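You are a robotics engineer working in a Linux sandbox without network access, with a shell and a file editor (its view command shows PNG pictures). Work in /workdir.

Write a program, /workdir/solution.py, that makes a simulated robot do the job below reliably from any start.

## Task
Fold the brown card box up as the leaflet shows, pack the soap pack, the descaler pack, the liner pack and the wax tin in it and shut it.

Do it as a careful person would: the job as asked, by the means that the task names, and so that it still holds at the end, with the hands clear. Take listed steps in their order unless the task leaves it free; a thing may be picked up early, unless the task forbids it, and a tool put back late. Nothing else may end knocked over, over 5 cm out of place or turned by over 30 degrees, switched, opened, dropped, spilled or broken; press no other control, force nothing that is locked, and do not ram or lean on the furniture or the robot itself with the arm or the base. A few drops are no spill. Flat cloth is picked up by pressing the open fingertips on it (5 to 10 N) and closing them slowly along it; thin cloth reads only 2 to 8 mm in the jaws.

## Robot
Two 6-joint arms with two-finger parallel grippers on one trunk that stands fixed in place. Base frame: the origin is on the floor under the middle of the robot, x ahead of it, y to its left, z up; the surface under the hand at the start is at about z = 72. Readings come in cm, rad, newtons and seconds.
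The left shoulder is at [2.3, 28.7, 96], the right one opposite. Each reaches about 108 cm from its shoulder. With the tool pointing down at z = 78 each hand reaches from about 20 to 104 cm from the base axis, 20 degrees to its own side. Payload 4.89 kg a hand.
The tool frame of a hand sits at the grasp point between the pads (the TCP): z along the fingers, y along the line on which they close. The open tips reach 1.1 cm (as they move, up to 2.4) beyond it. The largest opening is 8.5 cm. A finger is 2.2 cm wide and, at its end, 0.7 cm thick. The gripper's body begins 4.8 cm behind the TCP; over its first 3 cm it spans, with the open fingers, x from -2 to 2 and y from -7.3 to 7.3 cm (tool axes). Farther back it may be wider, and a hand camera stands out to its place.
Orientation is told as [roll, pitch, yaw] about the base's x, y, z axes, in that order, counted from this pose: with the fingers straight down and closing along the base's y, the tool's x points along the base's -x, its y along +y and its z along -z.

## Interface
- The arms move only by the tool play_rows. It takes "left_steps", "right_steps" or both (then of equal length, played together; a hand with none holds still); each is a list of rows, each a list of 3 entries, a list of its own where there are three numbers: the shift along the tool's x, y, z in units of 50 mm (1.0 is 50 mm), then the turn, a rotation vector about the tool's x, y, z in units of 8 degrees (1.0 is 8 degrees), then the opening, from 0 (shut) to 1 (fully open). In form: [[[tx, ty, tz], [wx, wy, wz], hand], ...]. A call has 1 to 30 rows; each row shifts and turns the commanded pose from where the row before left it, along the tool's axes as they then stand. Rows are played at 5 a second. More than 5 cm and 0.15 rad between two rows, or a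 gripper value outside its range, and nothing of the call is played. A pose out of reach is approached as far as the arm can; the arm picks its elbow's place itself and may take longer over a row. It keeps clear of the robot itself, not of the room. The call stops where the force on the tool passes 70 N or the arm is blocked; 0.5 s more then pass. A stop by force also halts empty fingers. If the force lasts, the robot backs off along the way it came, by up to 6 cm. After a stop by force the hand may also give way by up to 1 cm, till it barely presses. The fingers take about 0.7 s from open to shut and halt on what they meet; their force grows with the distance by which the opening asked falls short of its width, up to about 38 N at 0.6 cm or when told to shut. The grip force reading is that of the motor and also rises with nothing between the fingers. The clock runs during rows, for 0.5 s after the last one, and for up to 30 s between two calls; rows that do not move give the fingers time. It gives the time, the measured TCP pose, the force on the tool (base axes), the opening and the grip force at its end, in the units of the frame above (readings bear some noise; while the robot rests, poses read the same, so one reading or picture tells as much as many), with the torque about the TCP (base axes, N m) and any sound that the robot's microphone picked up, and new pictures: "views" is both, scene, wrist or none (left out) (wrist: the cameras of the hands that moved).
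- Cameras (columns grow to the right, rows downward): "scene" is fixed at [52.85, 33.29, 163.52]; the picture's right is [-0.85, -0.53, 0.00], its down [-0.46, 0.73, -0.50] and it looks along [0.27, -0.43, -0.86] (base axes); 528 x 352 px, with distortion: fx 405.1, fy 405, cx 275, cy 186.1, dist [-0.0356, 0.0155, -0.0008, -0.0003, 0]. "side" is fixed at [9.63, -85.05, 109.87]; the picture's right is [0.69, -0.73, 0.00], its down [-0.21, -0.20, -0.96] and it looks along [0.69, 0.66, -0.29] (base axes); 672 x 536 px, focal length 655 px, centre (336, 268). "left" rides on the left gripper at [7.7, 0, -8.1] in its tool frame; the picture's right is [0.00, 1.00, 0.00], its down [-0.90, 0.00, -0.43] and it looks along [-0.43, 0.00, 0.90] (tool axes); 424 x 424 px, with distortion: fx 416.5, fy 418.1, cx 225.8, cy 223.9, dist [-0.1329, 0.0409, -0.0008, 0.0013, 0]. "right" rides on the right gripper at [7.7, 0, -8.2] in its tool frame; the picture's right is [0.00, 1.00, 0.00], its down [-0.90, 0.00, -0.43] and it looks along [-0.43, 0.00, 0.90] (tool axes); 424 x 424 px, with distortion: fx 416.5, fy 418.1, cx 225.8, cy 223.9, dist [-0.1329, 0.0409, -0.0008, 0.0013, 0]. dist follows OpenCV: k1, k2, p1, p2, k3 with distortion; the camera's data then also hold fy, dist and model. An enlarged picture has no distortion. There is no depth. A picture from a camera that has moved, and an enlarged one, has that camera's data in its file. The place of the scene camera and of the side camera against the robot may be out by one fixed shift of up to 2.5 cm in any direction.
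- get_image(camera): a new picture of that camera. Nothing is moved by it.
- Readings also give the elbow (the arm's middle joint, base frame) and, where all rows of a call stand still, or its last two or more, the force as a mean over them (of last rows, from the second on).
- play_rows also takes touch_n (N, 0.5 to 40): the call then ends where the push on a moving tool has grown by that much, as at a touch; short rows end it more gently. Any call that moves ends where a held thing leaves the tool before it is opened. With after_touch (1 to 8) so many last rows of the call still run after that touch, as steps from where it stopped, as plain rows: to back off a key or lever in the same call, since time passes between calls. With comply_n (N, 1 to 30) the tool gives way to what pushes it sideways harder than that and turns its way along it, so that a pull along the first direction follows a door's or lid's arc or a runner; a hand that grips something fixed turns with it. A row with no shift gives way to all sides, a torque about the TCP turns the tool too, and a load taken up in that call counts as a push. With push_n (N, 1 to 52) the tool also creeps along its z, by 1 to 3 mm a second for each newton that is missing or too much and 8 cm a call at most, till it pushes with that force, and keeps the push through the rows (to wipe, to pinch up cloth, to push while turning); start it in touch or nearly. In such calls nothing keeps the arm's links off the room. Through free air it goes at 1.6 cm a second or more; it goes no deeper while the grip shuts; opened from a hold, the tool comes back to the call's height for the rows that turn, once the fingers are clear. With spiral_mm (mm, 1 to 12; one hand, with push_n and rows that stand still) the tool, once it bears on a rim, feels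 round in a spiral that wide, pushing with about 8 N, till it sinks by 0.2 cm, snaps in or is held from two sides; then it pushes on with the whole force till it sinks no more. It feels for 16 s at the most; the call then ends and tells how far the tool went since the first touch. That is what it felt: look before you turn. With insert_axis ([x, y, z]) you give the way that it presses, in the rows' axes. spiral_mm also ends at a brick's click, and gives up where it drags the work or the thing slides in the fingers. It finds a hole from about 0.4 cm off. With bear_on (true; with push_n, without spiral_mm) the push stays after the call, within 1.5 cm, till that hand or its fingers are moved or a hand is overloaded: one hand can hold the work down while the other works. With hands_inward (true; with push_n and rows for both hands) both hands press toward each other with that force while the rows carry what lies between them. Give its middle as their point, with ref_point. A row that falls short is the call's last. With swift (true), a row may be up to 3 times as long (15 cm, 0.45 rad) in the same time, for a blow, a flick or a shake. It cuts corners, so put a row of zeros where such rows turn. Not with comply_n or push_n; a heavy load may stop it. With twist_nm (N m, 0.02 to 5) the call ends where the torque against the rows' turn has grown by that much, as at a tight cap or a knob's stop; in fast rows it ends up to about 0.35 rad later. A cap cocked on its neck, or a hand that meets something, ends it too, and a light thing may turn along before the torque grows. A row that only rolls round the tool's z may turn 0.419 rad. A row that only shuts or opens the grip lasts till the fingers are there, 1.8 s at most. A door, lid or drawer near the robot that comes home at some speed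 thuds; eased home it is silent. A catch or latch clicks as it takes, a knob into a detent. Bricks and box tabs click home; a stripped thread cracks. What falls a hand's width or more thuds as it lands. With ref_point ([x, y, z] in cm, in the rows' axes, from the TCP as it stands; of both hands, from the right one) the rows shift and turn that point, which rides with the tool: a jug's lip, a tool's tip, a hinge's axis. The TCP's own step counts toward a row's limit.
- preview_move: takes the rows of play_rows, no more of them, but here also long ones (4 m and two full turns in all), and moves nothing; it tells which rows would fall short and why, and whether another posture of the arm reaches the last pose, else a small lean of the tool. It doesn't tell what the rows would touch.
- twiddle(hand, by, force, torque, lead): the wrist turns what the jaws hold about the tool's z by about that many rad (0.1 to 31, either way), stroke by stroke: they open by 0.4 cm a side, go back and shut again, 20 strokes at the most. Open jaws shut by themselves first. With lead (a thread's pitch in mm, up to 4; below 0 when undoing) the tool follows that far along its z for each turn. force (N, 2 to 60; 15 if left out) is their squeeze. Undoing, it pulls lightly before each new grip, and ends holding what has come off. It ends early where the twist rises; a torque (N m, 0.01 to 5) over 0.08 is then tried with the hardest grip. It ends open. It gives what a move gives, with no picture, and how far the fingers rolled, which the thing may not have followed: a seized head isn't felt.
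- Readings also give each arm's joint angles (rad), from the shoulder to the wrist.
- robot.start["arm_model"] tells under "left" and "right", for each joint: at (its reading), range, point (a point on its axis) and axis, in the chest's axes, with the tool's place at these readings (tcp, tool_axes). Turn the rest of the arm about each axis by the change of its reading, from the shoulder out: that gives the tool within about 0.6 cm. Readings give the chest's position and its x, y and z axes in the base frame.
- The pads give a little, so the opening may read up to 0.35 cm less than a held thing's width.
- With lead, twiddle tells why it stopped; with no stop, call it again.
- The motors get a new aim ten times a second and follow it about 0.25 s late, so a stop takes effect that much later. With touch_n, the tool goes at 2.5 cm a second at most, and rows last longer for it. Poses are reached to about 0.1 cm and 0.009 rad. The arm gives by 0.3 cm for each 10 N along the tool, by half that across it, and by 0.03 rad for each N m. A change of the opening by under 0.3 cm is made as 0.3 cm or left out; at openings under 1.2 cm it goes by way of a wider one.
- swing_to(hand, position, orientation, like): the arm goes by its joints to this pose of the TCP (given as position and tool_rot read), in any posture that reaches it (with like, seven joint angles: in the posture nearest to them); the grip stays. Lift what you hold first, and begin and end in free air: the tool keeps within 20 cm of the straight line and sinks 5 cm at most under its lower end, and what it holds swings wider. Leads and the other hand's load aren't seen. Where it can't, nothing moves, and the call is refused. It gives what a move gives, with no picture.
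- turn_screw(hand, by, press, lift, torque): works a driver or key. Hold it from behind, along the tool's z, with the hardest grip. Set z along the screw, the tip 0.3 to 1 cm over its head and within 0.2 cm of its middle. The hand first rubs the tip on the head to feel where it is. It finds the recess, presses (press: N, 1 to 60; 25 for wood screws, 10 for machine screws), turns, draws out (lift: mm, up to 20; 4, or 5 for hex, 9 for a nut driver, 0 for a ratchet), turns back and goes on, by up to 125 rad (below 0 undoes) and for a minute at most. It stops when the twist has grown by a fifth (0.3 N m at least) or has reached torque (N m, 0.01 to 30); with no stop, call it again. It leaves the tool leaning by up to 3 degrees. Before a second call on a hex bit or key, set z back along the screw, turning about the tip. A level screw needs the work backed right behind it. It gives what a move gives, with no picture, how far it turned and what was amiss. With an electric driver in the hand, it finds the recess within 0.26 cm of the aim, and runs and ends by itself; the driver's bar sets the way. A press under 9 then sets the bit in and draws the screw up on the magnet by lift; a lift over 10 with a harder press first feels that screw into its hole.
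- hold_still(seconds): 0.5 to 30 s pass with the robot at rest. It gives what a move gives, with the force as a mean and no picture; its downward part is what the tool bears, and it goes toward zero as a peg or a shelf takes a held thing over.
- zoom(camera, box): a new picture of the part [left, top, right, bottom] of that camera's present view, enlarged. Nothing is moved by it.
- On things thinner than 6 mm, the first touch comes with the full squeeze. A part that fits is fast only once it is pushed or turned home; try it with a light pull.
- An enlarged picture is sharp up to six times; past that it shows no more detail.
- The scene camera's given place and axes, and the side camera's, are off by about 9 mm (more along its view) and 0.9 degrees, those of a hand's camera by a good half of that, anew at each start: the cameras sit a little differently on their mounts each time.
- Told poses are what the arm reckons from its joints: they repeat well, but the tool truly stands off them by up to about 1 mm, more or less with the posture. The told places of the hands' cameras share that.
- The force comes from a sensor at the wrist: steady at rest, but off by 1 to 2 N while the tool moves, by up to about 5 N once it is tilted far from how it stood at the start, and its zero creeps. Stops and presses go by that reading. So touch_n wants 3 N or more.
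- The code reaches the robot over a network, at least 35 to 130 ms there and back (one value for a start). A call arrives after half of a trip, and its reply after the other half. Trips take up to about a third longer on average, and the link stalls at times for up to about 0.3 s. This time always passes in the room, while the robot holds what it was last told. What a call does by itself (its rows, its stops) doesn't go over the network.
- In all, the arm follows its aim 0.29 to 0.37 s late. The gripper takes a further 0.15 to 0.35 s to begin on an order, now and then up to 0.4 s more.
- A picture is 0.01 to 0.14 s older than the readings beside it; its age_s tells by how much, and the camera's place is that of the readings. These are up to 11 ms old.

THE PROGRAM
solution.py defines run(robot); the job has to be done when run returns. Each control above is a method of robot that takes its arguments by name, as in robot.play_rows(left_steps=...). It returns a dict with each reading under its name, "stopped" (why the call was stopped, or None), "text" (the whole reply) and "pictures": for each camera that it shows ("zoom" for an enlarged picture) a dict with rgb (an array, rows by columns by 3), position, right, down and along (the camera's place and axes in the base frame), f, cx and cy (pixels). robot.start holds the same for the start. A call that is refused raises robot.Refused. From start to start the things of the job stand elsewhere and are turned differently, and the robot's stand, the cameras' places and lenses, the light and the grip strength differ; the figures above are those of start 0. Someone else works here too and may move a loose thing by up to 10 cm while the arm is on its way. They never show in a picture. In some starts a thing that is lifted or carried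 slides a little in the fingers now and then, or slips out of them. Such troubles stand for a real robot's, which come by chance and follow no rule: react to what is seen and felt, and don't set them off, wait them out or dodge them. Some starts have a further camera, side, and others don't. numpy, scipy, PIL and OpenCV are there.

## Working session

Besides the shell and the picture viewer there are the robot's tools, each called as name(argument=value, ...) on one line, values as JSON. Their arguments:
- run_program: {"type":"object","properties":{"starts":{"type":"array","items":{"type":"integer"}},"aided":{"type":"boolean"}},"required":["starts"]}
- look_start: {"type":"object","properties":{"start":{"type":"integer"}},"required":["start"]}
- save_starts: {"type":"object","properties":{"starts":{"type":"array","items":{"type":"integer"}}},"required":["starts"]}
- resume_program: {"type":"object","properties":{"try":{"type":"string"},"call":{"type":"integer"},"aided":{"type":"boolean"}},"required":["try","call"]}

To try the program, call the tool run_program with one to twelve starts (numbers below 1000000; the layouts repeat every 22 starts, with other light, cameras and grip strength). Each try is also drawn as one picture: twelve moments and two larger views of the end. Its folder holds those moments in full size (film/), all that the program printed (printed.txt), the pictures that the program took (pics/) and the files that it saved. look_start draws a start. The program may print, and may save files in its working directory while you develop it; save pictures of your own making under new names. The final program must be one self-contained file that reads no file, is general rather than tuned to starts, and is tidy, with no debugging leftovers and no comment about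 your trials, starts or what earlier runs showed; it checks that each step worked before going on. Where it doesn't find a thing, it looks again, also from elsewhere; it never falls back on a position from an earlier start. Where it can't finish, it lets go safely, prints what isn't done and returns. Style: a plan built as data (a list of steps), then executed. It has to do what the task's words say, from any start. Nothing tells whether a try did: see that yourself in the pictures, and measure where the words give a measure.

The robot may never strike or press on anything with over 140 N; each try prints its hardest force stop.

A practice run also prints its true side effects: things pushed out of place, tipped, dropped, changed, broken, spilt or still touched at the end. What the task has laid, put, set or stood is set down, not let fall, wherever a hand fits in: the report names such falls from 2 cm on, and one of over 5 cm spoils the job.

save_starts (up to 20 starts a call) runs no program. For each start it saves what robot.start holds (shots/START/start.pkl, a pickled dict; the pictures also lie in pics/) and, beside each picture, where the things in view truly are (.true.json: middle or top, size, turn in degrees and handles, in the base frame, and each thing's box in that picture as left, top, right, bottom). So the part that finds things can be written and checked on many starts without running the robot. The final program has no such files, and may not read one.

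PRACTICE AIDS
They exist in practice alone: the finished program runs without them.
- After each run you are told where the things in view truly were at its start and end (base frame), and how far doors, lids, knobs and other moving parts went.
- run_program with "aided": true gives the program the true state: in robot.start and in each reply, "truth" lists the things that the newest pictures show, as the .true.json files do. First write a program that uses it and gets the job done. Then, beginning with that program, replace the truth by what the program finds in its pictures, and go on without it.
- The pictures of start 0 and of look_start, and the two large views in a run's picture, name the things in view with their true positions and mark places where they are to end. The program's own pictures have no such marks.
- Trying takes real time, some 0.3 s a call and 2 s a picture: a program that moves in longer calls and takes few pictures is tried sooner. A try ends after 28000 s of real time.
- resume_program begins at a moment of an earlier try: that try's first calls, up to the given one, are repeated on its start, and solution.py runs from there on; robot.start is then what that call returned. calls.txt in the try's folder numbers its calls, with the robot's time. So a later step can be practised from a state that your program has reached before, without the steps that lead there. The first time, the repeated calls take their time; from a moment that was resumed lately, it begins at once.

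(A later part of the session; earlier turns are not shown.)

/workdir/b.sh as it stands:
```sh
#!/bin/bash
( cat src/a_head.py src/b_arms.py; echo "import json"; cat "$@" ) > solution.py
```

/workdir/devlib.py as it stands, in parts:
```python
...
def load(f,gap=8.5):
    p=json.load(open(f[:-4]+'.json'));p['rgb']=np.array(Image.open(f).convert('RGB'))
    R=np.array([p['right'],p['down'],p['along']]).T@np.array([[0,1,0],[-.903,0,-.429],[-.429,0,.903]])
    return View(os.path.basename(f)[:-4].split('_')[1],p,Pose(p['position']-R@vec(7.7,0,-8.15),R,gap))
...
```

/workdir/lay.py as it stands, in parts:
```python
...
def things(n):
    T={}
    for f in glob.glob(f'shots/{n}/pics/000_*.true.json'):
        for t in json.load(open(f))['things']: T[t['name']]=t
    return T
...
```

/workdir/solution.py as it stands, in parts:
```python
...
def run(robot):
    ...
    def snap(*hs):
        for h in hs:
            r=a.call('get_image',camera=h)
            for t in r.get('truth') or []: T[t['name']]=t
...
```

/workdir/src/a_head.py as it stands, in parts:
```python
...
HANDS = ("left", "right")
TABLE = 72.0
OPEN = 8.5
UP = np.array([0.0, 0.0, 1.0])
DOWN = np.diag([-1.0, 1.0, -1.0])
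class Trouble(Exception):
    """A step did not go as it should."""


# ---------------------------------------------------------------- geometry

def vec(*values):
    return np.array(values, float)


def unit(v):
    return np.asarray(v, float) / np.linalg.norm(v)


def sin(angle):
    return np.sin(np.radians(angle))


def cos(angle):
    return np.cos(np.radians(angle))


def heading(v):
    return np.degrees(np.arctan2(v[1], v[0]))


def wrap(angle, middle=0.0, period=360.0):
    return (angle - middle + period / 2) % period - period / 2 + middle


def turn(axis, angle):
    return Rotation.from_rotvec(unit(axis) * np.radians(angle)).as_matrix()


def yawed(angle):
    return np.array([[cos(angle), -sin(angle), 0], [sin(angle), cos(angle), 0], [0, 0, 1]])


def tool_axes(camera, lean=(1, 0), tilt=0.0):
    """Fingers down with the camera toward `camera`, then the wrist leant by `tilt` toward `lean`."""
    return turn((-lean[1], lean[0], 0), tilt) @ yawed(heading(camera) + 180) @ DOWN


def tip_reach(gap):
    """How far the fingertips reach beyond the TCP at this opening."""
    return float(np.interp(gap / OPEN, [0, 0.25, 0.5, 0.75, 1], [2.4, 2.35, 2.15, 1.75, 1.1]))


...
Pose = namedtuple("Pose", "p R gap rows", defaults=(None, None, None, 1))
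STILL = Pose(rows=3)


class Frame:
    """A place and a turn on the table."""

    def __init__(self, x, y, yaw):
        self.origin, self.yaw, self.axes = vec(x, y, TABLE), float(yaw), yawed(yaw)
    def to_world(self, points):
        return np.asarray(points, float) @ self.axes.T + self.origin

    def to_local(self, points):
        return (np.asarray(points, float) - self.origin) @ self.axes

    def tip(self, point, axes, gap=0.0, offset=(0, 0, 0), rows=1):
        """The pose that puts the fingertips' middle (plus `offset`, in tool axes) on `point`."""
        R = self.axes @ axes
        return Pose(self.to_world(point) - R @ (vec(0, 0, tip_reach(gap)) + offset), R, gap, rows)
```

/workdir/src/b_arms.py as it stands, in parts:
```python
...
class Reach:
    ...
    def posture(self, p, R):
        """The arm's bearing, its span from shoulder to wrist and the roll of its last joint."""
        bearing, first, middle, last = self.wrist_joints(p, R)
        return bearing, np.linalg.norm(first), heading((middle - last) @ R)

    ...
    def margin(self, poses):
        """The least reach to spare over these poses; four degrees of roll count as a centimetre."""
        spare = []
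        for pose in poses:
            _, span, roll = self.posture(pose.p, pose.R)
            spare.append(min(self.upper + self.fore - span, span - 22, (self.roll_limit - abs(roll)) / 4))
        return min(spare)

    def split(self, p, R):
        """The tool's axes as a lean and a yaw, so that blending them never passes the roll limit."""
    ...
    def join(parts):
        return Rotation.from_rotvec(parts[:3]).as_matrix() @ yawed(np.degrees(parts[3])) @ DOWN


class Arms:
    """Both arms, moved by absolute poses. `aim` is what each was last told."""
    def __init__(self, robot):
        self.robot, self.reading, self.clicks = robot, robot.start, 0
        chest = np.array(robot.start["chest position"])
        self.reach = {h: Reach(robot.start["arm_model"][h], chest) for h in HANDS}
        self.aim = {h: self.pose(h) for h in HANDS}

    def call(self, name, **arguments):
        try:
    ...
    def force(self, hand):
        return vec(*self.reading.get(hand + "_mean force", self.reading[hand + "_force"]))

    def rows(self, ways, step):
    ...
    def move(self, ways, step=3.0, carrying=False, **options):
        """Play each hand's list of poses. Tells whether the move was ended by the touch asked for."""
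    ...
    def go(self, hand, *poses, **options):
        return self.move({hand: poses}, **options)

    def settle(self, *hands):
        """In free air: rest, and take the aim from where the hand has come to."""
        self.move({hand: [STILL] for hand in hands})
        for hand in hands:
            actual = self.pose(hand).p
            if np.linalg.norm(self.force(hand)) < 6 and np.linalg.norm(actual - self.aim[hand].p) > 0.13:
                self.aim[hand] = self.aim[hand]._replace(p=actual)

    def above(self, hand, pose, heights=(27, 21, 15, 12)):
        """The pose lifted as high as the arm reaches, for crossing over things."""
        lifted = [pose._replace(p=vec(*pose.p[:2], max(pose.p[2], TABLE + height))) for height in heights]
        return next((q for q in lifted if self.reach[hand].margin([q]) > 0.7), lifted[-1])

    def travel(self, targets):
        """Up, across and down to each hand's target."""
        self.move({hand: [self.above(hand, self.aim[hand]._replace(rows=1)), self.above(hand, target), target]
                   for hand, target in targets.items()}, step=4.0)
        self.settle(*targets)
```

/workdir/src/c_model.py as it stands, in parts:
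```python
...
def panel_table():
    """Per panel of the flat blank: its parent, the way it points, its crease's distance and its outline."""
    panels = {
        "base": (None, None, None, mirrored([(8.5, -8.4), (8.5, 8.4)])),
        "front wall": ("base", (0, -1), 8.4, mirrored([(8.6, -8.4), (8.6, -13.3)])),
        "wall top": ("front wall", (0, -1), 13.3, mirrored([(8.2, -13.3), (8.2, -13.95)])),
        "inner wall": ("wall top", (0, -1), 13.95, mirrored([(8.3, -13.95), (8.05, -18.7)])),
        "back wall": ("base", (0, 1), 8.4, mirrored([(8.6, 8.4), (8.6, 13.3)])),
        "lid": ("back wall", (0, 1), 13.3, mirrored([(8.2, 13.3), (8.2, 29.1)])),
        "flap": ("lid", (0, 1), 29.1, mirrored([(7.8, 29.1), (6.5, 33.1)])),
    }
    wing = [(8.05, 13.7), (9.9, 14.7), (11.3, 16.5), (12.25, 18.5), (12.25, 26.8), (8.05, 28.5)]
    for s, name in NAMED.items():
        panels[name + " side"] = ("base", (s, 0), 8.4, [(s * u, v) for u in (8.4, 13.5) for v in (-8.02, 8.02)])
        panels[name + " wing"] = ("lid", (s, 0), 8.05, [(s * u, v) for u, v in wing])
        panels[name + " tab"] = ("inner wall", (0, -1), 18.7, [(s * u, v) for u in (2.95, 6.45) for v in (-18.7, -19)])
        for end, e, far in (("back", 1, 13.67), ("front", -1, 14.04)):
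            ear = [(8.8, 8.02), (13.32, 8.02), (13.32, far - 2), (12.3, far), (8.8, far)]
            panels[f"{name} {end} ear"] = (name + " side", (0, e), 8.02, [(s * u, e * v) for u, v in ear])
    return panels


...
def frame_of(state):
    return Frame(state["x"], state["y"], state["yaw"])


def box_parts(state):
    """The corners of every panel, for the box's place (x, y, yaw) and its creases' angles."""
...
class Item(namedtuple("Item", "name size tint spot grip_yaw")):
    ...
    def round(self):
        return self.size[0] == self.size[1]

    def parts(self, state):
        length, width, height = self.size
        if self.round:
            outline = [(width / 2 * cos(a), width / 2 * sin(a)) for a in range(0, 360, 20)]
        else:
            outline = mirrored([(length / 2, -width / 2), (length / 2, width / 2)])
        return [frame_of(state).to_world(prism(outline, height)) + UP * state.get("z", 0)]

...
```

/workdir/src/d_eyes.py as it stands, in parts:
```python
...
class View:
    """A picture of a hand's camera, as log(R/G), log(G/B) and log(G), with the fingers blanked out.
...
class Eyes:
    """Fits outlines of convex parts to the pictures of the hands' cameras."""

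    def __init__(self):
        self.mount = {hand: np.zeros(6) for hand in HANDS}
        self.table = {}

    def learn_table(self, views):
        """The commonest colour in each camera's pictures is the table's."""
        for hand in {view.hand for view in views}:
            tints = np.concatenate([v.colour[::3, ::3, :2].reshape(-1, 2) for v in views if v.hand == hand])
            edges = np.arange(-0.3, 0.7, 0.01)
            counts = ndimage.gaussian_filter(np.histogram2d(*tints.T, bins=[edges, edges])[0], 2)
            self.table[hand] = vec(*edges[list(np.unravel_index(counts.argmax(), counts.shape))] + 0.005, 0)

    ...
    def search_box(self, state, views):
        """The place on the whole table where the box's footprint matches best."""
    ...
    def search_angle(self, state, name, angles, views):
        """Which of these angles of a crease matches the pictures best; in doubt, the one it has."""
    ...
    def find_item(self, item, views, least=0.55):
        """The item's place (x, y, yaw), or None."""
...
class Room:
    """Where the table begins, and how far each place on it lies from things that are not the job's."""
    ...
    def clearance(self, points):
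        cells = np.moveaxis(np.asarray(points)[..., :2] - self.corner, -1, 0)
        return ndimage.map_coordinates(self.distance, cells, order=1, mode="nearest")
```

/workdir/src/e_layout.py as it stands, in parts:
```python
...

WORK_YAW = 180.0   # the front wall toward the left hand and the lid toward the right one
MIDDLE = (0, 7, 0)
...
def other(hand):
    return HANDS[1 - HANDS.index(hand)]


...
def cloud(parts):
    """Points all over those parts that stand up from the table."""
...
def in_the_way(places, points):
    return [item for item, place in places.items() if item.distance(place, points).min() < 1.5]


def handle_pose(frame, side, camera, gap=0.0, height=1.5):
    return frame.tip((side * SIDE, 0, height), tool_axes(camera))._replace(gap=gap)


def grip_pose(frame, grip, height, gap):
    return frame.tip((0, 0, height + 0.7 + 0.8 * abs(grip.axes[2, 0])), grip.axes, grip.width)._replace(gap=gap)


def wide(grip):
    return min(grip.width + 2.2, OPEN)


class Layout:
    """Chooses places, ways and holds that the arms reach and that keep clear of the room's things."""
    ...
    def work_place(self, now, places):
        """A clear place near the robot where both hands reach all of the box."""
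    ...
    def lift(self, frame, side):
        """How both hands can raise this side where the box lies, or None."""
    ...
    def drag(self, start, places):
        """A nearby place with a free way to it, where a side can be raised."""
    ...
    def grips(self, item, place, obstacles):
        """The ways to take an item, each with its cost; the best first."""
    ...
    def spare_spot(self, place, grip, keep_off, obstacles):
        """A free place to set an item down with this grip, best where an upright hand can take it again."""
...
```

```bash
cd /workdir; grep -E "weight|down|open|pack|tin" runs/040_start5/printed.txt | cut -c1-170 | head -20
python3 - <<'EOF'
import re
s=open('src/b_arms.py').read()
s=s.replace('''        self.aim = {h: self.pose(h) for h in HANDS}
''','''        self.aim = {h: self.pose(h) for h in HANDS}
        self.zero = {h: np.zeros(3) for h in HANDS}
''')
s=s.replace('''        return vec(*self.reading.get(hand + "_mean force", self.reading[hand + "_force"]))
''','''        return self.reading.get(hand + "_mean force", self.reading[hand + "_force"]) - self.zero[hand]
''')
i=s.index('    def settle(')
s=s[:i]+'''    def settle(self, *hands):
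        """In free air: zero the force, and take the aim from where the hand has come to rest."""
        for hand in hands:
            aim, actual = self.aim[hand], self.pose(hand)
            if np.linalg.norm(self.force(hand) + self.zero[hand]) < 7:
                self.zero[hand] = self.zero[hand] + self.force(hand)
                if np.linalg.norm(actual.p - aim.p) > 0.13:
                    aim = aim._replace(p=actual.p)
                if Rotation.from_matrix(actual.R.T @ aim.R).magnitude() > 0.015:
                    aim = aim._replace(R=actual.R)
                self.aim[hand] = aim

    def above(self, hand, pose, heights=(27, 21, 15, 12)):
        """The pose lifted as high as the arm reaches, for crossing over things."""
        lifted = [Pose(vec(*pose.p[:2], max(pose.p[2], TABLE + height)), pose.R, pose.gap) for height in heights]
        return next((q for q in lifted if self.reach[hand].margin([q]) > 0.7), lifted[-1])

    def nearest(self, hand, pose):
        """The pose, drawn toward the shoulder till the arm reaches it."""
        inward = unit((self.reach[hand].shoulder - pose.p) * (1, 1, 0))
        drawn = [pose._replace(p=pose.p + inward * length) for length in range(0, 40, 2)]
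        return next((q for q in drawn if self.reach[hand].margin([q]) > 1), pose)

    def travel(self, targets):
        """Up, across and down to each hand's target."""
        self.move({hand: [self.above(hand, self.aim[hand]), self.above(hand, target), target, STILL]
                   for hand, target in targets.items()}, step=4.0)
        self.settle(*targets)


'''
open('src/b_arms.py','w').write(s)
s=open('src/a_head.py').read()
s=s.replace('''    """A step did not go as it should."""

''','''    """A step did not go as it should."""


def require(condition, trouble):
    if not condition:
        raise Trouble(trouble)

''')
s=s.replace('''STILL = Pose(rows=3)

''','''STILL = Pose(rows=3)


def raised(pose, height):
    return pose._replace(p=pose.p + UP * height)

''')
open('src/a_head.py','w').write(s)
EOF
cat > src/f_work.py <<'EOF'
# ---------------------------------------------------------------- looking, holding and carrying

SCAN = ((50, 22, 32, -12), (60, 0, 32, -12), (60, 0, -5, -50), (50, 22, -5, -50))   # x, tilt and each hand's y
PARK = {"left": Pose(vec(42, 40, TABLE + 40), DOWN), "right": Pose(vec(42, -52, TABLE + 40), DOWN)}
PLACE = dict(x=1.5, y=1.5, yaw=4)
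STIFFNESS = 21.0   # the push for each cm by which a hand is told to go into a thing
SQUEEZE = 0.3
ITEM_WINDOWS = (24, 14, 8, 6)


def near(a, b, length, angle):
    return np.linalg.norm(a.origin - b.origin) < length and abs(wrap(a.yaw - b.yaw)) < angle


class Work:
    """What is known of the things, and the ways to look at them, hold them and carry them."""

    def __init__(self, robot):
        self.arms, self.eyes = Arms(robot), Eyes()
        self.box = dict.fromkeys(PANELS, 0.0)
        self.places, self.packed = {}, []
        self.layout = self.home = self.load = None

    @property
    def frame(self):
        return frame_of(self.box)

    @property
    def at_home(self):
        return self.home is not None and near(self.frame, self.home, 3, 10)

    @property
    def loose(self):
        return {item: place for item, place in self.places.items() if item not in self.packed}

    def obstacles(self, apart_from):
        others = [item.parts(place)[0] for item, place in self.places.items() if item != apart_from]
        return cloud(box_parts(self.box) + others)

    def look(self, *hands):
        return [View(hand, self.arms.call("get_image", camera=hand)["pictures"][hand], self.arms.pose(hand))
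                for hand in hands]

    def scan(self):
        """Pictures of the whole table."""
        views = []
        for x, tilt, *ys in SCAN:
            axes = tool_axes((-1, 0), (1, 0), tilt)
            self.arms.travel({hand: Pose(vec(x, y, TABLE + 48), axes, OPEN) for hand, y in zip(HANDS, ys)})
            views += self.look(*HANDS)
        return views

    def circle(self, hand):
        """Pictures of the box from three sides; they tell how the hand's camera sits on its mount."""
        middle, views = self.frame.to_world(MIDDLE), []
        for offset in (-100, 0, 100):
            way = yawed(heading(self.arms.reach[hand].shoulder - middle) + offset)[:, 0]
            pose = self.arms.nearest(hand, Pose(middle + 12 * way + 40 * UP, tool_axes(way), OPEN))
            self.arms.travel({hand: pose, other(hand): PARK[other(hand)]})
            views += self.look(hand)
        return views

    def lookouts(self):
        """A pose for each hand from which it sees the box."""
        if self.at_home:
            poses = {hand: self.frame.tip(*WATCH[hand], OPEN) for hand in HANDS}
        else:
            poses = {hand: Pose(self.frame.to_world(MIDDLE) + (-14, y, 45), DOWN, OPEN) for hand, y in zip(HANDS, (14, -14))}
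        return {hand: self.arms.nearest(hand, pose) for hand, pose in poses.items()}

    def track(self, views, expected, calibrate=()):
        """Follow the box's place and creases in these pictures, above all the creases `expected`
        to have come to new angles. Tells whether the box was seen."""
        state = {**self.box, **expected}
        for search in (False, True):
            if search:
                state = self.eyes.search_box(state, views)
            state, _ = self.eyes.fit(box_parts, state, PLACE, views, brownness, (16, 8))
            for name in expected:
                state[name] = self.eyes.search_angle(state, name, range(-60, 121, 12), views)
            bent = {name: 6 for name in PANELS if name in expected or abs(state[name]) > 3}
            state, share = self.eyes.fit(box_parts, state, {**PLACE, **bent}, views, brownness, (10, 6, 4), calibrate)
            if share > 0.5:
                self.box = state
                return True
        return False

    def watch(self, expected=()):
        """Take the hands off the box and look at it; if it isn't there, look over the whole table."""
        self.arms.travel(self.lookouts())
        expected = dict(expected)
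        require(self.track(self.look(*HANDS), expected) or self.track(self.scan(), expected), "the box is not seen")

    def confirm(self, hand):
        """Make sure that the box still lies where it was last seen."""
        state, share = self.eyes.fit(box_parts, self.box, PLACE, self.look(hand), brownness, (12, 6))
        require(share > 0.3 and near(frame_of(state), self.frame, 0.8, 3), "the box has moved")

    def hold(self, hand, point, axes, force, lookout=None):
        """Press a shut hand down on this point of the box, while the other hand looks on."""
        touch = self.frame.tip(point + UP * (1.1 * abs(axes[2, 0]) + 0.65 * abs(axes[2, 1])), axes)
        self.arms.travel({hand: raised(touch, 1.2), other(hand): lookout or self.lookouts()[other(hand)]})
        self.confirm(other(hand))
        depth = force / STIFFNESS
        for _ in range(3):
            self.arms.go(hand, raised(touch, -depth), STILL, step=0.4)
            lack = force - self.arms.force(hand)[2]
            if abs(lack) < 4:
                return
            depth += lack / STIFFNESS
        raise Trouble("the hand does not come to bear on the box")

    def locate(self, item, hand):
        """Find an item again: from above where it was, else all over the table."""
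        origin = frame_of(self.places[item]).origin
        way = unit((self.arms.reach[hand].shoulder - origin) * (1, 1, 0))
        pose = self.arms.nearest(hand, Pose(origin + 11 * way + 32 * UP, tool_axes(way), OPEN))
        self.arms.travel({hand: pose, other(hand): PARK[other(hand)]})
        place = self.eyes.find_item(item, self.look(hand)) or self.eyes.find_item(item, self.scan())
        require(place, f"the {item.name} is not seen")
        self.places[item] = place

    def fit_item(self, item, state, hand, **spread):
        spread = dict(x=1, y=1, **spread) if item.round else dict(x=1, y=1, yaw=8, **spread)
        return self.eyes.fit(item.parts, state, spread, self.look(hand), foreignness, ITEM_WINDOWS)

    def take(self, item, choose):
        """Lift an item with the grip that `choose` gives for its place, after a look from close above.
        Tells whether there was such a grip."""
        for _ in range(4):
            place, grip = self.places[item], choose()
            if not grip:
                return False
            hand = grip.hand
            self.arms.travel({hand: grip_pose(frame_of(place), grip, 4, wide(grip)), other(hand): PARK[other(hand)]})
            seen, share = self.fit_item(item, place, hand)
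            if share > 0.5 and near(frame_of(seen), frame_of(place), 1.5, 15):
                break
            self.locate(item, hand)
        else:
            raise Trouble(f"the {item.name} does not lie where it was seen")
        self.places[item], frame = seen, frame_of(seen)
        touched = self.arms.go(hand, *(grip_pose(frame, grip, z, wide(grip)) for z in (3, 0)), touch_n=6, step=0.5)
        require(not touched, f"the fingers met something beside the {item.name}")
        self.load = item, grip
        self.arms.go(hand, Pose(gap=grip.width + 0.6, rows=4), Pose(gap=grip.width - SQUEEZE, rows=6))
        self.arms.go(hand, grip_pose(frame, grip, 3, grip.width - SQUEEZE), carrying=True)
        return True

    def put(self, goal, floor):
        """Carry the held item low to the goal, see how it sits in the fingers and set it down."""
        item, grip = self.load
        hand, start, gap = grip.hand, frame_of(self.places[item]), grip.width - SQUEEZE
        reach, walls = self.arms.reach[hand], cloud(box_parts(self.box))
        first, last = (reach.split(*grip_pose(frame, grip, 0, gap)[:2])[3] for frame in (start, goal))
        count = 2 + int(np.linalg.norm(goal.origin - start.origin) / 3)
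        frames = [Frame(*(start.origin + k * (goal.origin - start.origin))[:2], start.yaw + k * np.degrees(last - first))
                  for k in np.linspace(0, 1, count)]
        spots = np.array([frame.origin for frame in frames])
        heights = np.where(cdist(spots[:, :2], walls[:, :2]).min(axis=1) < 13, 6.6, 3)
        heights[1:-1][self.layout.room.clearance(spots[1:-1]) < 5] = 12
        self.arms.go(hand, *(grip_pose(f, grip, z, gap) for f, z in zip(frames, heights)), STILL, carrying=True, step=3.2)
        self.arms.settle(hand)
        wanted = dict(x=goal.origin[0], y=goal.origin[1], yaw=goal.yaw, z=heights[-1])
        seen, share = self.fit_item(item, wanted, hand, z=0.3)
        require(share > 0.4, f"the {item.name} is not in the fingers")
        aimed = Frame(*(2 * goal.origin - frame_of(seen).origin)[:2], goal.yaw)
        self.arms.go(hand, *(grip_pose(aimed, grip, z, gap) for z in (heights[-1], floor - 0.4)),
                     touch_n=4, step=0.4, carrying=True)
        self.places[item] = {**wanted, "z": floor}
        self.let_go()

    def let_go(self):
        """Open the fingers a little on the item that was set down, and rise from it."""
        (_, grip), self.load = self.load, None
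        aim = self.arms.aim[grip.hand]._replace(gap=grip.width + 0.6)
        self.arms.go(grip.hand, aim._replace(rows=6), raised(aim, 3)._replace(rows=3), raised(aim, 7))

    def withdraw(self):
        """After trouble: set down what is carried, open what pinches, and draw both hands back."""
        arms = self.arms
        if self.load:
            hand = self.load[1].hand
            aim = arms.aim[hand]
            arms.go(hand, raised(aim, TABLE + 0.3 + tip_reach(aim.gap) - aim.p[2]), touch_n=4, step=0.4)
            self.let_go()
        for hand in HANDS:
            aim, now = arms.aim[hand], arms.pose(hand)
            if now.p[2] < TABLE + 18:
                gap = min(now.gap + 4, OPEN) if now.gap > 0.15 else 0.0
                eased = now._replace(R=aim.R, gap=gap, rows=6)
                arms.go(hand, eased, Pose(eased.p - 7 * aim.R[:, 2]), step=1.5)


EOF
cat > src/g_steps.py <<'EOF'
# ---------------------------------------------------------------- steps: getting ready

def survey(work):
    views = work.scan()
    work.eyes.learn_table(views[2:6])
    work.box = work.eyes.search_box(work.box, views)
    work.box, share = work.eyes.fit(box_parts, work.box, PLACE, views, brownness, calibrate=HANDS)
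    require(share > 0.4, "the box is not seen")
    work.box, share = work.eyes.fit(box_parts, work.box, PLACE, views + work.circle("right"), brownness, calibrate=HANDS)
    require(share > 0.5, "the box is not seen")
    for item in ITEMS:
        work.places[item] = work.eyes.find_item(item, views)
        require(work.places[item], f"the {item.name} is not seen")
    own = box_parts(work.box) + [item.parts(place)[0] for item, place in work.places.items()]
    work.layout = Layout(work.arms.reach, Room(work.eyes, views, own))
    work.home = work.layout.work_place(work.frame, work.places)


def grips_on(work, item):
    return [grip for _, grip in work.layout.grips(item, work.places[item], work.obstacles(item))]


def packing_grip(work, item):
    """The best upright grip across the item's width, or None."""
    return next((g for g in grips_on(work, item) if g.axes[2, 2] < -0.999 and g.width == item.size[1]), None)


def set_aside(work, item, keep_off):
    """Move an item to a free place away from the points `keep_off`, if a hand can."""
    def spot(grip):
        obstacles = work.obstacles(item)
        return work.layout.spare_spot(work.places[item], grip, np.concatenate([keep_off, obstacles]), obstacles)

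    if work.take(item, lambda: next((grip for grip in grips_on(work, item)[:4] if spot(grip)), None)):
        grip = work.load[1]
        work.put(spot(grip) or frame_of(work.places[item]), 0)
        work.locate(item, grip.hand)


def clear_way(work, frames):
    """Move the items that lie where the box will pass, or where the fingers will work on it."""
    keep_off = np.concatenate([frame.to_world(BLANK) for frame in frames]
                              + [frame.to_world(FINGER_ROOM) for frame in (frames[0], work.home)])
    for item in in_the_way(work.loose, keep_off):
        set_aside(work, item, keep_off)


def drag_nearer(work):
    """Draw the flat box by a fingertip to where both hands can raise a side."""
    goal = work.layout.drag(work.frame, work.loose)
    shift = goal.origin - work.frame.origin
    clear_way(work, [Frame(*(work.frame.origin + k * shift)[:2], goal.yaw) for k in np.linspace(0, 1, 6)])
    middle = work.frame.to_world(MIDDLE)
    hand = min(HANDS, key=lambda h: np.linalg.norm(work.arms.reach[h].shoulder - middle))
    way = work.frame.axes.T @ (work.arms.reach[hand].shoulder - middle)
    work.hold(hand, vec(*MIDDLE) + UP * CARD, tool_axes(way, way, 20), 12)
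    work.arms.go(hand, Pose(work.arms.aim[hand].p + shift), STILL, step=0.6)
    work.watch()


def make_handle(work, lift):
    """Raise a side where the box lies, so that a hand can take the box by it."""
    name, way = NAMED[lift.side] + " side", (lift.side, 0)
    finger = edge_finger(work.frame, way, 0, lift.camera)
    lookout = work.arms.above(lift.pusher, finger(14.5, 1))
    work.hold(lift.holder, (-4 * lift.side, 0, CARD), lift.axes, 42, lookout)
    raise_edge(work, lift.pusher, finger, way, SIDE, 5.1, work.box[name])
    work.arms.go(lift.pusher, finger(13, 1), finger(11.3, 2), *arc(finger, SIDE, 4, 90, 110), STILL, step=0.6)
    work.arms.go(lift.pusher, finger(12, 4), finger(13, 10), step=1.5)
    work.watch({name: 57})
    require(work.box[name] > 40, f"the {name} has not come up")


def slide_home(work, side, slide):
    arms, hand = work.arms, slide.hand
    arms.travel({hand: handle_pose(work.frame, side, slide.camera, 8, 7), other(hand): work.lookouts()[other(hand)]})
    work.confirm(other(hand))
    arms.go(other(hand), PARK[other(hand)], step=4.0)
    touched = arms.go(hand, handle_pose(work.frame, side, slide.camera, 8), touch_n=6, step=0.5)
    require(not touched, "the fingers met something at the side")
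    arms.go(hand, *(Pose(gap=gap, rows=2) for gap in (6, 4, 2, 0)), Pose(rows=5))
    require(0.1 < arms.gap(hand) < 0.8, "the side is not in the fingers")
    arms.go(hand, *(handle_pose(frame, side, slide.camera) for frame in slide.path), STILL, carrying=True)
    arms.go(hand, Pose(gap=7, rows=6), raised(arms.aim[hand], 7)._replace(gap=7))
    work.box.update(x=work.home.origin[0], y=work.home.origin[1], yaw=work.home.yaw)
    views = work.circle(hand) + work.circle(other(hand))
    require(work.track(views, {NAMED[side] + " side": 70}, calibrate=HANDS), "the box is not seen")


def fetch_box(work):
    """Bring the box to the work place, unless it is there."""
    for _ in range(6):
        if work.at_home:
            return clear_way(work, [work.frame])
        handles = [side for side, name in NAMED.items() if work.box[name + " side"] > 40]
        lifts = {side: lift for side in NAMED if not handles and (lift := work.layout.lift(work.frame, side))}
        plan = work.layout.slide(work.frame, work.home, work.loose, handles or lifts)
        if not plan:
            drag_nearer(work)
            continue
        side, slide = plan
        clear_way(work, [work.frame] + slide.path)
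        if handles:
            slide_home(work, side, slide)
        else:
            make_handle(work, lifts[side])
    raise Trouble("the box does not come to the work place")


# ---------------------------------------------------------------- steps: folding

def edge_finger(frame, way, across, camera):
    """Poses (distance out, height) of a shut, upright hand with a pad's back toward a panel that points along `way`."""
    way, axes = vec(*way, 0), tool_axes(camera)
    offset = (0, -0.65 * np.sign(axes[:, 1] @ way), 0)
    return lambda out, z, rows=1: frame.tip(abs(way[[1, 0, 2]]) * across + way * out + UP * z, axes, 0, offset, rows)


def arc(finger, crease, radius, first, last, rise=0.15):
    angles = np.linspace(first, last, 1 + int(np.ceil((last - first) / 10)))
    return [finger(crease + radius * cos(a), rise + radius * sin(a)) for a in angles]


def raise_edge(work, hand, finger, way, crease, length, angle):
    """Press a fingertip against a panel's edge, carry the edge up along its arc, and get behind the panel."""
    arms, holder, edge = work.arms, other(hand), crease + length
    out, held = work.frame.axes @ vec(*way, 0), arms.aim[holder]
    arms.travel({hand: finger(edge + 1, 1)})
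    if angle > 45:
        return
    depth, brace = 0.8, 0.4
    if angle < 12:
        arms.go(hand, finger(edge + 0.8, -0.15), step=0.4)
        for _ in range(4):
            arms.move({hand: [finger(edge - 0.1 - depth, -0.15, 4), STILL], holder: [Pose(held.p + brace * out)]}, step=0.4)
            lack = 22 - arms.force(hand) @ out
            if abs(lack) < 2.5:
                break
            depth, brace = depth + lack / 36, brace + lack / 50
        require(lack < 8, "the finger does not catch the panel's edge")
    way_up = [finger(crease + (length - 0.1) * cos(a) - depth * (cos(a) + sin(a) / 4),
                     length * sin(a) - 0.8 * (sin(a) - cos(a) / 4) * min(1, a / 15))
              for a in range(5, 66, 5) if a > angle - 8]
    arms.move({hand: way_up, holder: [Pose()] * (len(way_up) - 5) + [held]}, step=0.6)
    arms.go(hand, finger(crease + 0.6 * length, length + 0.4), finger(edge + 0.8, length - 1), finger(edge + 0.8, 1), step=1.2)


def raise_side(work, side):
    """Card springs back, so the side is bent over far inward."""
    name, finger = NAMED[side] + " side", edge_finger(work.frame, (side, 0), -3, BACK)
    work.hold("left", (-4 * side, -3, CARD), tool_axes(FRONT, FRONT, 32), 42)
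    raise_edge(work, "right", finger, (side, 0), SIDE, 5.1, work.box[name])
    work.arms.go("right", finger(13, 1), finger(11.3, 2), *arc(finger, SIDE, 4, 90, 140),
                 finger(4.7, 2), finger(4.6, 1.1), STILL, step=0.6)
    work.arms.go("right", finger(5.5, 3), finger(10, 5.5), finger(12, 12), step=1.5)
    work.watch({name: 84, NAMED[side] + " back ear": -44, NAMED[side] + " front ear": -44})
    require(work.box[name] > 72, f"the {name} does not stand")


def turn_ears(work, end, first, last):
    """Sweep a finger round each corner at this end, from the angle `first` to `last`."""
    holder, hand, way = ("left", "right", BACK) if end == "back" else ("right", "left", FRONT)
    away = (0, -way[1])
    work.hold(holder, (0, -3 if end == "back" else 11, CARD), tool_axes(away, away, 25), 22)
    for side in NAMED:
        def finger(angle, z=2.2):
            return work.frame.tip((side * (SIDE - 4.2 * sin(angle)), way[1] * (8.02 + 4.2 * cos(angle)), z), tool_axes(way))

        work.arms.travel({hand: finger(first)})
        work.arms.go(hand, *map(finger, np.linspace(first, last, 15)), STILL, step=1.2)
        work.arms.go(hand, *map(finger, np.linspace(last - 15, 45, 5)), finger(45, 12), step=2)
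    names = [f"{name} {end} ear" for name in NAMED.values()]
    work.watch(dict.fromkeys(names, 75 if last < 150 else 96))
    require(all(work.box[name] > 50 for name in names), f"the {end} ears have not turned in")


def crease_inner_wall(work):
    """Fold the inner wall back onto the front wall, so that it stays bent."""
    arms, finger = work.arms, edge_finger(work.frame, FRONT, 0, RIGHT)
    work.hold("right", (0, 5, CARD), tool_axes(BACK, BACK, 25), 42)
    raise_edge(work, "left", finger, FRONT, 13.7, 4.9, work.box["inner wall"])
    arms.go("left", finger(18, 1), finger(16.4, 1.9), finger(13.85, 3.2), *arc(finger, 13.5, 3.25, 90, 160, 0.5), STILL, step=0.6)
    arms.go("left", finger(10.5, 3), finger(12.5, 6.5), finger(16.5, 9), step=1.5)
    work.watch({"inner wall": 79})
    require(work.box["inner wall"] > 60, "the inner wall has not come up")


def roll_front_wall(work):
    """Scoop the front wall up with one finger and curl the inner wall over the ears with the other;
    then the other hand presses the wall's top till the tabs click into their slots."""
    arms, frame = work.arms, work.frame

    def jaws(v, z, tilt, gap=OPEN, rows=1):
        return frame.tip((0, v, z), tool_axes(RIGHT, FRONT, tilt), gap, (0, gap / 2, 0), rows)

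    def curled(angle):
        half, low = 45 + angle / 2, 3 - angle / 90
        span = vec(0.15 + 0.65 * sin(half) + 3 * cos(angle) + 0.15 * sin(angle),
                   5.05 - low + 0.65 * cos(half) - 3 * sin(angle) + 0.15 * cos(angle))
        return jaws(-SIDE, low, heading(span), np.linalg.norm(span), 2)

    def clamp(u, z, tilt, gap, rows=1):
        return frame.tip((u, -8.1, z), tool_axes(RIGHT, RIGHT, tilt))._replace(gap=gap, rows=rows)

    def thumb(z, v=-7.3):
        return frame.tip((-4, v, z + 0.22), tool_axes(BACK, LEFT, 20))

    work.hold("right", (0, 5, CARD), tool_axes(BACK, BACK, 25), 42)
    arms.travel({"left": jaws(-16.3, 1.2, 35)})
    scoop = [jaws(-SIDE - WALL * cos(a), 0.3 + 4.4 * sin(a) - a / 50, 35 + a / 4) for a in (10, 20, 35)]
    arms.go("left", jaws(-15, 0.4, 35), jaws(-13.4, 0.4, 35), *scoop, jaws(-10.3, 2.6, 48), jaws(-8.2, 3.2, 54), STILL, step=0.4)
    arms.go("left", *(jaws(-8.2, 3.2, 54, gap) for gap in np.arange(8, 4.4, -0.5)), STILL)
    for first in (0, 30, 60):
        arms.go("left", *(curled(first + angle) for angle in (7.5, 15, 22.5, 30)), STILL)
    arms.go("left", jaws(-8.55, 2, 0, 0.95, 6)._replace(gap=0), STILL)
    require(0.6 < arms.gap("left") < 1.4, "the inner wall is not folded against the front wall")
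    arms.go("left", clamp(0, 2.2, 0, 1.4, 5), clamp(3, 1.2, 20, 1.4), step=0.6)
    arms.go("right", raised(arms.aim["right"], 10), thumb(9, 2), thumb(8), thumb(6.4), STILL)
    arms.settle("right")
    clicks = arms.clicks
    arms.go("right", thumb(4.9), STILL, step=0.3)
    arms.go("left", Pose(gap=0, rows=8))
    for z in np.arange(4.6, 2.4, -0.25):
        if arms.clicks >= clicks + 2 or np.linalg.norm(arms.force("right")) > 63:
            break
        arms.go("right", thumb(z), STILL)
    arms.go("right", thumb(9), thumb(12, 5))
    arms.go("left", clamp(3, 1.8, 20, 7, 8), clamp(3, 12, 20, 7))
    work.watch({"front wall": 90, "wall top": 81, "inner wall": 98, "left front ear": 90, "right front ear": 90})
    require(arms.clicks > clicks and work.box["front wall"] > 80, "the tabs have not clicked into their slots")


def fold_wing(work, side):
    """Fold the wing right over onto the lid and keep it there a moment, so that it stays upright."""
    arms, name, finger = work.arms, NAMED[side] + " wing", edge_finger(work.frame, (side, 0), 22.8, BACK)
    work.hold("left", (-4 * side, 22.8, CARD), tool_axes((-side, 0), FRONT, 34), 42)
    raise_edge(work, "right", finger, (side, 0), 8.05, 4.1, work.box[name])
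    arms.go("right", finger(11.7, 1), finger(10.5, 1.6), finger(8.4, 2.75), *arc(finger, 8.05, 2.75, 100, 165, 0.4), step=0.6)
    arms.go("right", finger(5.3, -0.4), Pose(rows=20), step=0.3)
    arms.go("right", finger(5.3, 2), finger(7, 5.5), finger(9, 12), step=1.5)
    work.watch({name: 97})
    require(work.box[name] > 85, f"the {name} does not stand")


def fold_flap(work):
    """Bend the flap no farther than upright: it is to spring against the front wall and so keep the lid shut."""
    finger = edge_finger(work.frame, BACK, 0, RIGHT)
    work.hold("left", (0, 17, CARD), tool_axes(FRONT, FRONT, 25), 42)
    raise_edge(work, "right", finger, BACK, 29.1, 4, work.box["flap"])
    work.arms.go("right", finger(32.7, 1), finger(31.5, 1.6), finger(29.45, 2.7), STILL, step=0.6)
    work.arms.go("right", finger(33.1, 2.7), finger(34, 12), step=1.5)
    work.watch({"flap": 47})
    require(work.box["flap"] > 35, "the flap has not come up")


# ---------------------------------------------------------------- steps: packing and shutting

def inside(work, item):
    u, v, _ = work.frame.to_local(item.parts(work.places[item])[0]).T
    return abs(u).max() < 7.8 and -7.1 < v.min() and v.max() < 8.2


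def pack(work, item):
    if not packing_grip(work, item):
        set_aside(work, item, work.frame.to_world(FINGER_ROOM))
    require(work.take(item, lambda: packing_grip(work, item)), f"no hand reaches the {item.name}")
    grip = work.load[1]
    spot, reach = work.frame.to_world((*item.spot, 0)), work.arms.reach[grip.hand]
    goals = [Frame(*spot[:2], work.frame.yaw + item.grip_yaw + half - heading(grip.axes[:, 1])) for half in (0, 180)]
    work.put(min(goals, key=lambda goal: abs(reach.posture(*grip_pose(goal, grip, 0, 0)[:2])[2])), CARD)
    work.locate(item, grip.hand)
    require(inside(work, item), f"the {item.name} does not lie in the box")
    work.packed.append(item)
    work.watch()


def lid_point(wall, lid, along, outward=0.0):
    """A point on the lid's middle line, for these angles of the back wall and of the lid."""
    slope = wall + lid
    return vec(0, SIDE + WALL * cos(wall) + along * cos(slope) + outward * sin(slope),
               CARD / 2 + WALL * sin(wall) + along * sin(slope) - outward * cos(slope))


def hold_corner(work):
    work.hold("left", (8.2, -7.6, 5.1), tool_axes(FRONT, (1, -0.6), 30), 20)


def lift_lid(work):
    """Lift the lid by a wing, so that it stays off the table and a finger gets under it."""
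    arms, frame, angle = work.arms, work.frame, np.clip(work.box["right wing"], 90, 100)
    up = vec(cos(angle), 0, sin(angle))
    axes = turn((0, 1, 0), 90 - angle) @ tool_axes(FRONT, BACK, 30)

    def pinch(wall, gap, back=0.0, rows=1):
        swing = turn((1, 0, 0), wall)
        point = vec(0, SIDE, CARD / 2) + swing @ (vec(8.05, 16.1, 0) + 1.9 * up - back * axes[:, 2])
        return frame.tip(point, swing @ axes)._replace(gap=gap, rows=rows)

    hold_corner(work)
    arms.travel({"right": pinch(0, 4, 6)})
    arms.go("right", pinch(0, 4), pinch(0, 0, rows=8))
    require(0.1 < arms.gap("right") < 0.8, "the wing is not in the fingers")
    arms.go("right", *(pinch(wall, 0) for wall in range(5, 61, 5)), Pose(rows=8), carrying=True)
    arms.go("right", *(pinch(wall, 0) for wall in range(55, 29, -5)), pinch(30, 4, rows=5), pinch(30, 4, 8))
    work.watch({"back wall": 28})
    require(work.box["back wall"] > 12, "the lid has not come up")


def shut_lid(work):
    """One hand pushes the lid over; the other bends the flap in and guides it behind the front wall."""
    arms, frame, axes = work.arms, work.frame, tool_axes(FRONT, BACK, 48)

    def pusher(wall, lid, along=7.0, off=0.0, rows=1):
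        outward = vec(0, sin(wall + lid), -cos(wall + lid))
        return frame.tip(lid_point(wall, lid, along, CARD / 2 + 1.1 * abs(axes[:, 0] @ outward) + off), axes, rows=rows)

    def guide(v, z, rows=1):
        return frame.tip((0, v, z), tool_axes(FRONT), 0, (-1.1, 0, 0), rows)

    def flap_edge(flap, lid=68):
        slope = 90 + lid + flap
        return (lid_point(90, lid, LID) + (0, 4 * cos(slope) + 0.15 * sin(slope), 4 * sin(slope) - 0.15 * cos(slope) - 1))[1:]

    hold_corner(work)
    arms.travel({"right": frame.tip((0, 35, 1.4), axes)})
    arms.go("right", frame.tip((0, 26, 1.4), axes))
    arms.go("right", *(pusher(wall, 0, min(13, 17.8 - 0.12 * wall)) for wall in range(20, 91, 5)),
            *(pusher(90, lid) for lid in (*range(5, 66, 5), 68)), STILL, step=1.5)
    require(np.linalg.norm(arms.force("right")) < 8, "the wings do not enter the box")
    lifted = raised(arms.aim["left"], 2.8)
    arms.go("left", lifted, Pose(lifted.p + frame.axes @ (3, -6, 3)), guide(-13, 12), guide(-11.5, 8), STILL)
    arms.settle("left")
    arms.go("left", *(guide(*flap_edge(flap)) for flap in (*range(50, 101, 5), 103)), STILL, step=0.4)
    arms.go("left", guide(-7.1, 5.6), guide(-7.1, 4.4, 3), STILL, step=0.4)
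    arms.go("right", *(pusher(90, lid, rows=4) for lid in (72, 76, 80)), STILL)
    arms.go("left", guide(-7.1, 5.8, 2), guide(-9, 6, 3), guide(-13, 9), step=1)
    arms.go("right", *(pusher(90, lid, rows=4) for lid in (85, 90, 95)), STILL)
    arms.go("right", pusher(90, 90, off=3), pusher(90, 90, off=12), step=1.5)
    work.box["flap"] = 88
    work.watch({"back wall": 89, "lid": 92})
    require(work.box["back wall"] + work.box["lid"] > 176, "the lid does not stay shut")


def stand_back(work):
    work.arms.travel(PARK)


# ---------------------------------------------------------------- the plan

Step = namedtuple("Step", "title action arguments", defaults=((),))
PLAN = [
    Step("find the box and the four things", survey),
    Step("bring the box to where both hands reach it", fetch_box),
    *(Step(f"raise the {name} side", raise_side, (side,)) for side, name in NAMED.items()),
    Step("turn the back ears in", turn_ears, ("back", -85, 128)),
    Step("turn the front ears in", turn_ears, ("front", -85, 128)),
    Step("crease the inner wall", crease_inner_wall),
    Step("raise the front wall and lock it over the ears", roll_front_wall),
    Step("square the back ears", turn_ears, ("back", 35, 168)),
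    *(Step(f"fold the lid's {name} wing up", fold_wing, (side,)) for side, name in NAMED.items()),
    Step("fold the lid's flap up", fold_flap),
    *(Step(f"pack the {item.name}", pack, (item,)) for item in ITEMS),
    Step("lift the lid", lift_lid),
    Step("shut the lid", shut_lid),
    Step("take the hands away", stand_back),
]
TRIES = 3


def carry_out(work, step):
    """Try a step; after trouble, let go, look at everything again and try once more."""
    for attempt in range(TRIES):
        try:
            if attempt and work.home:
                work.watch()
                fetch_box(work)
            step.action(work, *step.arguments)
            return True
        except Trouble as trouble:
            print(f"{step.title}: {trouble}")
            try:
                work.withdraw()
            except Trouble as further:
                print(f"drawing back: {further}")
    return False


def run(robot):
    work = Work(robot)
    for index, step in enumerate(PLAN):
        if not carry_out(work, step):
            print("Not done:", "; ".join(left.title for left in PLAN[index:]))
            return
    print("The box is folded, packed and shut.")
EOF
cat > dev.py <<'EOF'


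# ======== dev hooks
import pickle, base64, time as _time, traceback
np.set_printoptions(suppress=True, precision=2, linewidth=220)
T = {}; N = [0]; W = [None]
def short(n): return n.replace('brown card box ', '').replace('lid wing', 'wing').replace('lid flap', 'flap')
def ini(n): return ''.join(w[0] for w in n.split()) if ' ' in n else n
def log(*a):
    with open('log.txt', 'a') as f: print(*a, file=f)
def both(*a): print(*a); log(*a)
_call = Arms.call
def call(self, name, **k):
    if DEV.get('film') and name == 'play_rows' and DEV['cur'] in DEV['film']: k['views'] = 'wrist'
    N[0] += 1
    r = _call(self, name, **k)
    for t in r.get('truth') or []: T[short(t['name'])] = t
    if name == 'get_image': log(N[0], 'image', k)
    else:
        w = W[0]; X = w.frame if w and 'x' in w.box else Frame(0, 0, 0); o = f'{N[0]} t={r["time"]:.0f} {len(k.get("left_steps") or k.get("right_steps") or [])}rows'
        for h in HANDS:
            p = self.pose(h)
            if p.p[2] < TABLE + 24: o += f' |{h[0]} {X.to_local(p.p + p.R[:, 2] * tip_reach(p.gap)).round(2)} F{(self.force(h) @ X.axes).round().astype(int)} g={self.gap(h)}/{r[h + "_gripper_force"]:.0f}'
        if r.get('truth'):
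            new = {n: t['now'] for n, t in T.items() if 'now' in t}; old = DEV.get('old', {}); DEV['old'] = new
            o += ' ' + ' '.join(f'{ini(n)}={a:.0f}' for n, a in sorted(new.items()) if abs(a - old.get(n, 0)) > .9)
        extra = [l for l in r['text'].split('\n') if not l.startswith(('left', 'right', 'time', 'chest'))]
        log(o, extra or '')
    return r
Arms.call = call
_fit = Eyes.fit
def fit(self, shape, state, spread, *a, **k):
    s, q = _fit(self, shape, state, spread, *a, **k)
    log('   fit', getattr(getattr(shape, '__self__', None), 'name', 'box'), f'{q:.2f}', {ini(n): round(float(s[n] - state[n]), 2) for n in spread})
    return s, q
Eyes.fit = fit
def report(w, tag=''):
    b = T.get('brown card box')
    if not b or 'x' not in w.box: return
    o = f'  [{N[0]}] {tag} err=({w.box["x"] - b["centre"][0]:.2f},{w.box["y"] - b["centre"][1]:.2f},{wrap(w.box["yaw"] - b["yaw"]):.1f})'
    seen = DEV.setdefault('seen', {})
    for n in PANELS:
        if n in T and 'now' in T[n]:
            if abs(T[n]['now'] - seen.get(n, (0, 0))[0]) > 2.5 or abs(w.box[n] - seen.get(n, (0, 0))[1]) > 5:
                seen[n] = T[n]['now'], w.box[n]; o += f' {ini(n)}={T[n]["now"]:.0f}/{w.box[n]:.0f}'
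    both(o)
_track = Work.track
def track(self, *a, **k):
    r = _track(self, *a, **k); report(self, 'seen' if r else 'LOST'); return r
Work.track = track
def item_err(w, it):
    t, p = T.get(it.name), w.places.get(it)
    return t and p and f'{it.name[:4]} err={vec(p["x"] - t["centre"][0], p["y"] - t["centre"][1], 0 if it.round else wrap(p["yaw"] - t["yaw"], 0, 180)).round(1)} at {w.frame.to_local(t["centre"]).round(1)}'
_locate = Work.locate
def locate(self, it, h):
    _locate(self, it, h); both(f'  [{N[0]}] located', item_err(self, it))
Work.locate = locate
_take = Work.take
def take(self, it, choose):
    r = _take(self, it, choose); g = r and self.load[1]
    both(f'  [{N[0]}] take', item_err(self, it), g and f'{g.hand} tilt {np.degrees(np.arccos(-g.axes[2, 2])):.0f} w {g.width}'); return r
Work.take = take
def dump(w, index):
    room = w.layout and w.layout.room
    d = dict(index=index, n=N[0], box=w.box, places={i.name: p for i, p in w.places.items()}, packed=[i.name for i in w.packed], mount=w.eyes.mount, table=w.eyes.table,
             room=room and (room.corner, room.edge, np.float16(room.distance)), home=w.home and (*w.home.origin[:2], w.home.yaw), aim={h: tuple(p) for h, p in w.arms.aim.items()},
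             zero=w.arms.zero, model=DEV['model'], T=T, extra={k: v for k, v in vars(w).items() if isinstance(v, (int, float, str, bool))})
    pickle.dump(d, open(f'state_{N[0]}.pkl', 'wb'))
def restore(robot):
    d = pickle.loads(base64.b64decode(DEV['state'])); robot.start = {**robot.start, **d['model']}; DEV['model'] = d['model']
    w = Work(robot); by = {i.name: i for i in ITEMS}; T.update(d['T']); N[0] = d['n']
    w.box, w.places, w.packed = d['box'], {by[n]: p for n, p in d['places'].items()}, [by[n] for n in d['packed']]
    w.eyes.mount, w.eyes.table = d['mount'], d['table']; w.arms.aim = {h: Pose(*p) for h, p in d['aim'].items()}; w.arms.zero = d['zero']
    vars(w).update(d['extra'])
    if d['room']:
        room = Room.__new__(Room); room.corner, room.edge, room.distance = d['room'][0], d['room'][1], np.float64(d['room'][2])
        w.layout, w.home = Layout(w.arms.reach, room), Frame(*d['home'])
    return w, d['index']
_carry = carry_out
def carry_out(work, step):
    DEV['cur'] = step.title; dump(work, PLAN.index(step)); t = _time.time()
    log('==', step.title); print(f'[{N[0]}] {step.title[:28]}')
    return _carry(work, step)
_run = run
def run(robot):
    global TRIES
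    TRIES = DEV.get('tries', TRIES); t0 = _time.time()
    if DEV.get('state'): w, first = restore(robot)
    else:
        DEV['model'] = {k: robot.start[k] for k in ('arm_model', 'chest position')}; w, first = Work(robot), 0
        for t in robot.start.get('truth') or []: T[short(t['name'])] = t
    W[0] = w
    if DEV.get('hook'): globals()[DEV['hook']](w); return
    for step in PLAN[first:DEV.get('until')]:
        if not carry_out(w, step): print('GAVE UP'); break
        if step.action is survey: report(w, 'survey'); both('  home', w.home.origin[:2], 'edge', w.layout.room.edge, *[item_err(w, i) for i in ITEMS])
    dump(w, PLAN.index(step) + 1); print('end', N[0], 'calls', round(_time.time() - t0), 's', 'sim', w.arms.reading['time'])
EOF
cat > b.py <<'EOF'
#!/usr/bin/env python3
"""b.py final | b.py [key=value ...]  (state=runs/NNN_startS/state_K.pkl until=N tries=N film=title,.. extra=file.py hook=name)"""
import sys, glob, base64
src = ''.join(open(f).read() for f in sorted(glob.glob('/workdir/src/*.py')))
if sys.argv[1:] != ['final']:
    D = dict(a.split('=', 1) for a in sys.argv[1:])
    for k in ('until', 'tries'):
        if k in D: D[k] = int(D[k])
    if 'state' in D: D['state'] = base64.b64encode(open(D['state'], 'rb').read()).decode()
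    if 'film' in D: D['film'] = D['film'].split(',')
    src += f'\nDEV = {D!r}\n' + open('/workdir/dev.py').read()
    if 'extra' in D: src += open(D['extra']).read()
open('/workdir/solution.py', 'w').write(src)
compile(src, 'solution.py', 'exec')
EOF
chmod +x b.py; rm b.sh; ./b.py tries=1 && python3 -c "import solution" && echo ok
```

```text
wax tin weight [-0.05 -0.38 -0.64] 5.36 19.6
[10] down |l [3.2 4.  1.1] F[-1  0  0] g=5.36 fw=90 iw=98 lbe=97 llw=96 ls=89 lf=47 rbe=96 rlw=91 rs=89 wt=81 [0.  0.  0.2] -178.0 0
[11] open |l [3.2 4.  1.2] F[-1  0  0] g=6.03  [0.  0.  0.2] -178.0 0
wax tin [3.2 4.  1.3]
descaler pack weight [ 0.29 -0.22 -0.79] 4.16 7.0
[19] down |l [-3.5  3.5  1.1] F[0 0 0] g=4.16  [0.  0.  0.1] -178.0 0
[20] open |l [-3.5  3.5  1.2] F[0 0 0] g=4.84  [0.  0.  0.1] -178.0 0
descaler pack [-3.4  3.4  1.2]
soap pack weight [-0.11 -0.14 -1.02] 4.48 18.9
[28] down |l [ 3.2 -2.9  1.1] F[ 0  0 -1] g=4.48  [0.  0.  0.1] -178.0 0
[29] open |l [ 3.2 -2.9  1.2] F[0 0 0] g=5.12  [0.  0.  0.1] -178.0 0
soap pack [ 3.2 -2.9  1.3]
liner pack weight [ 0.29 -0.03 -0.49] 4.12 0.1
[37] down |l [-3.3 -2.8  1. ] F[0 0 0] g=4.12 rfe=90 [0.  0.  0.1] -178.0 0
[38] open |l [-3.3 -2.8  1.2] F[0 0 0] g=5.04  [0.  0.  0.1] -178.0 0
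liner pack [-34.1 -41.8   1. ]
ok
```

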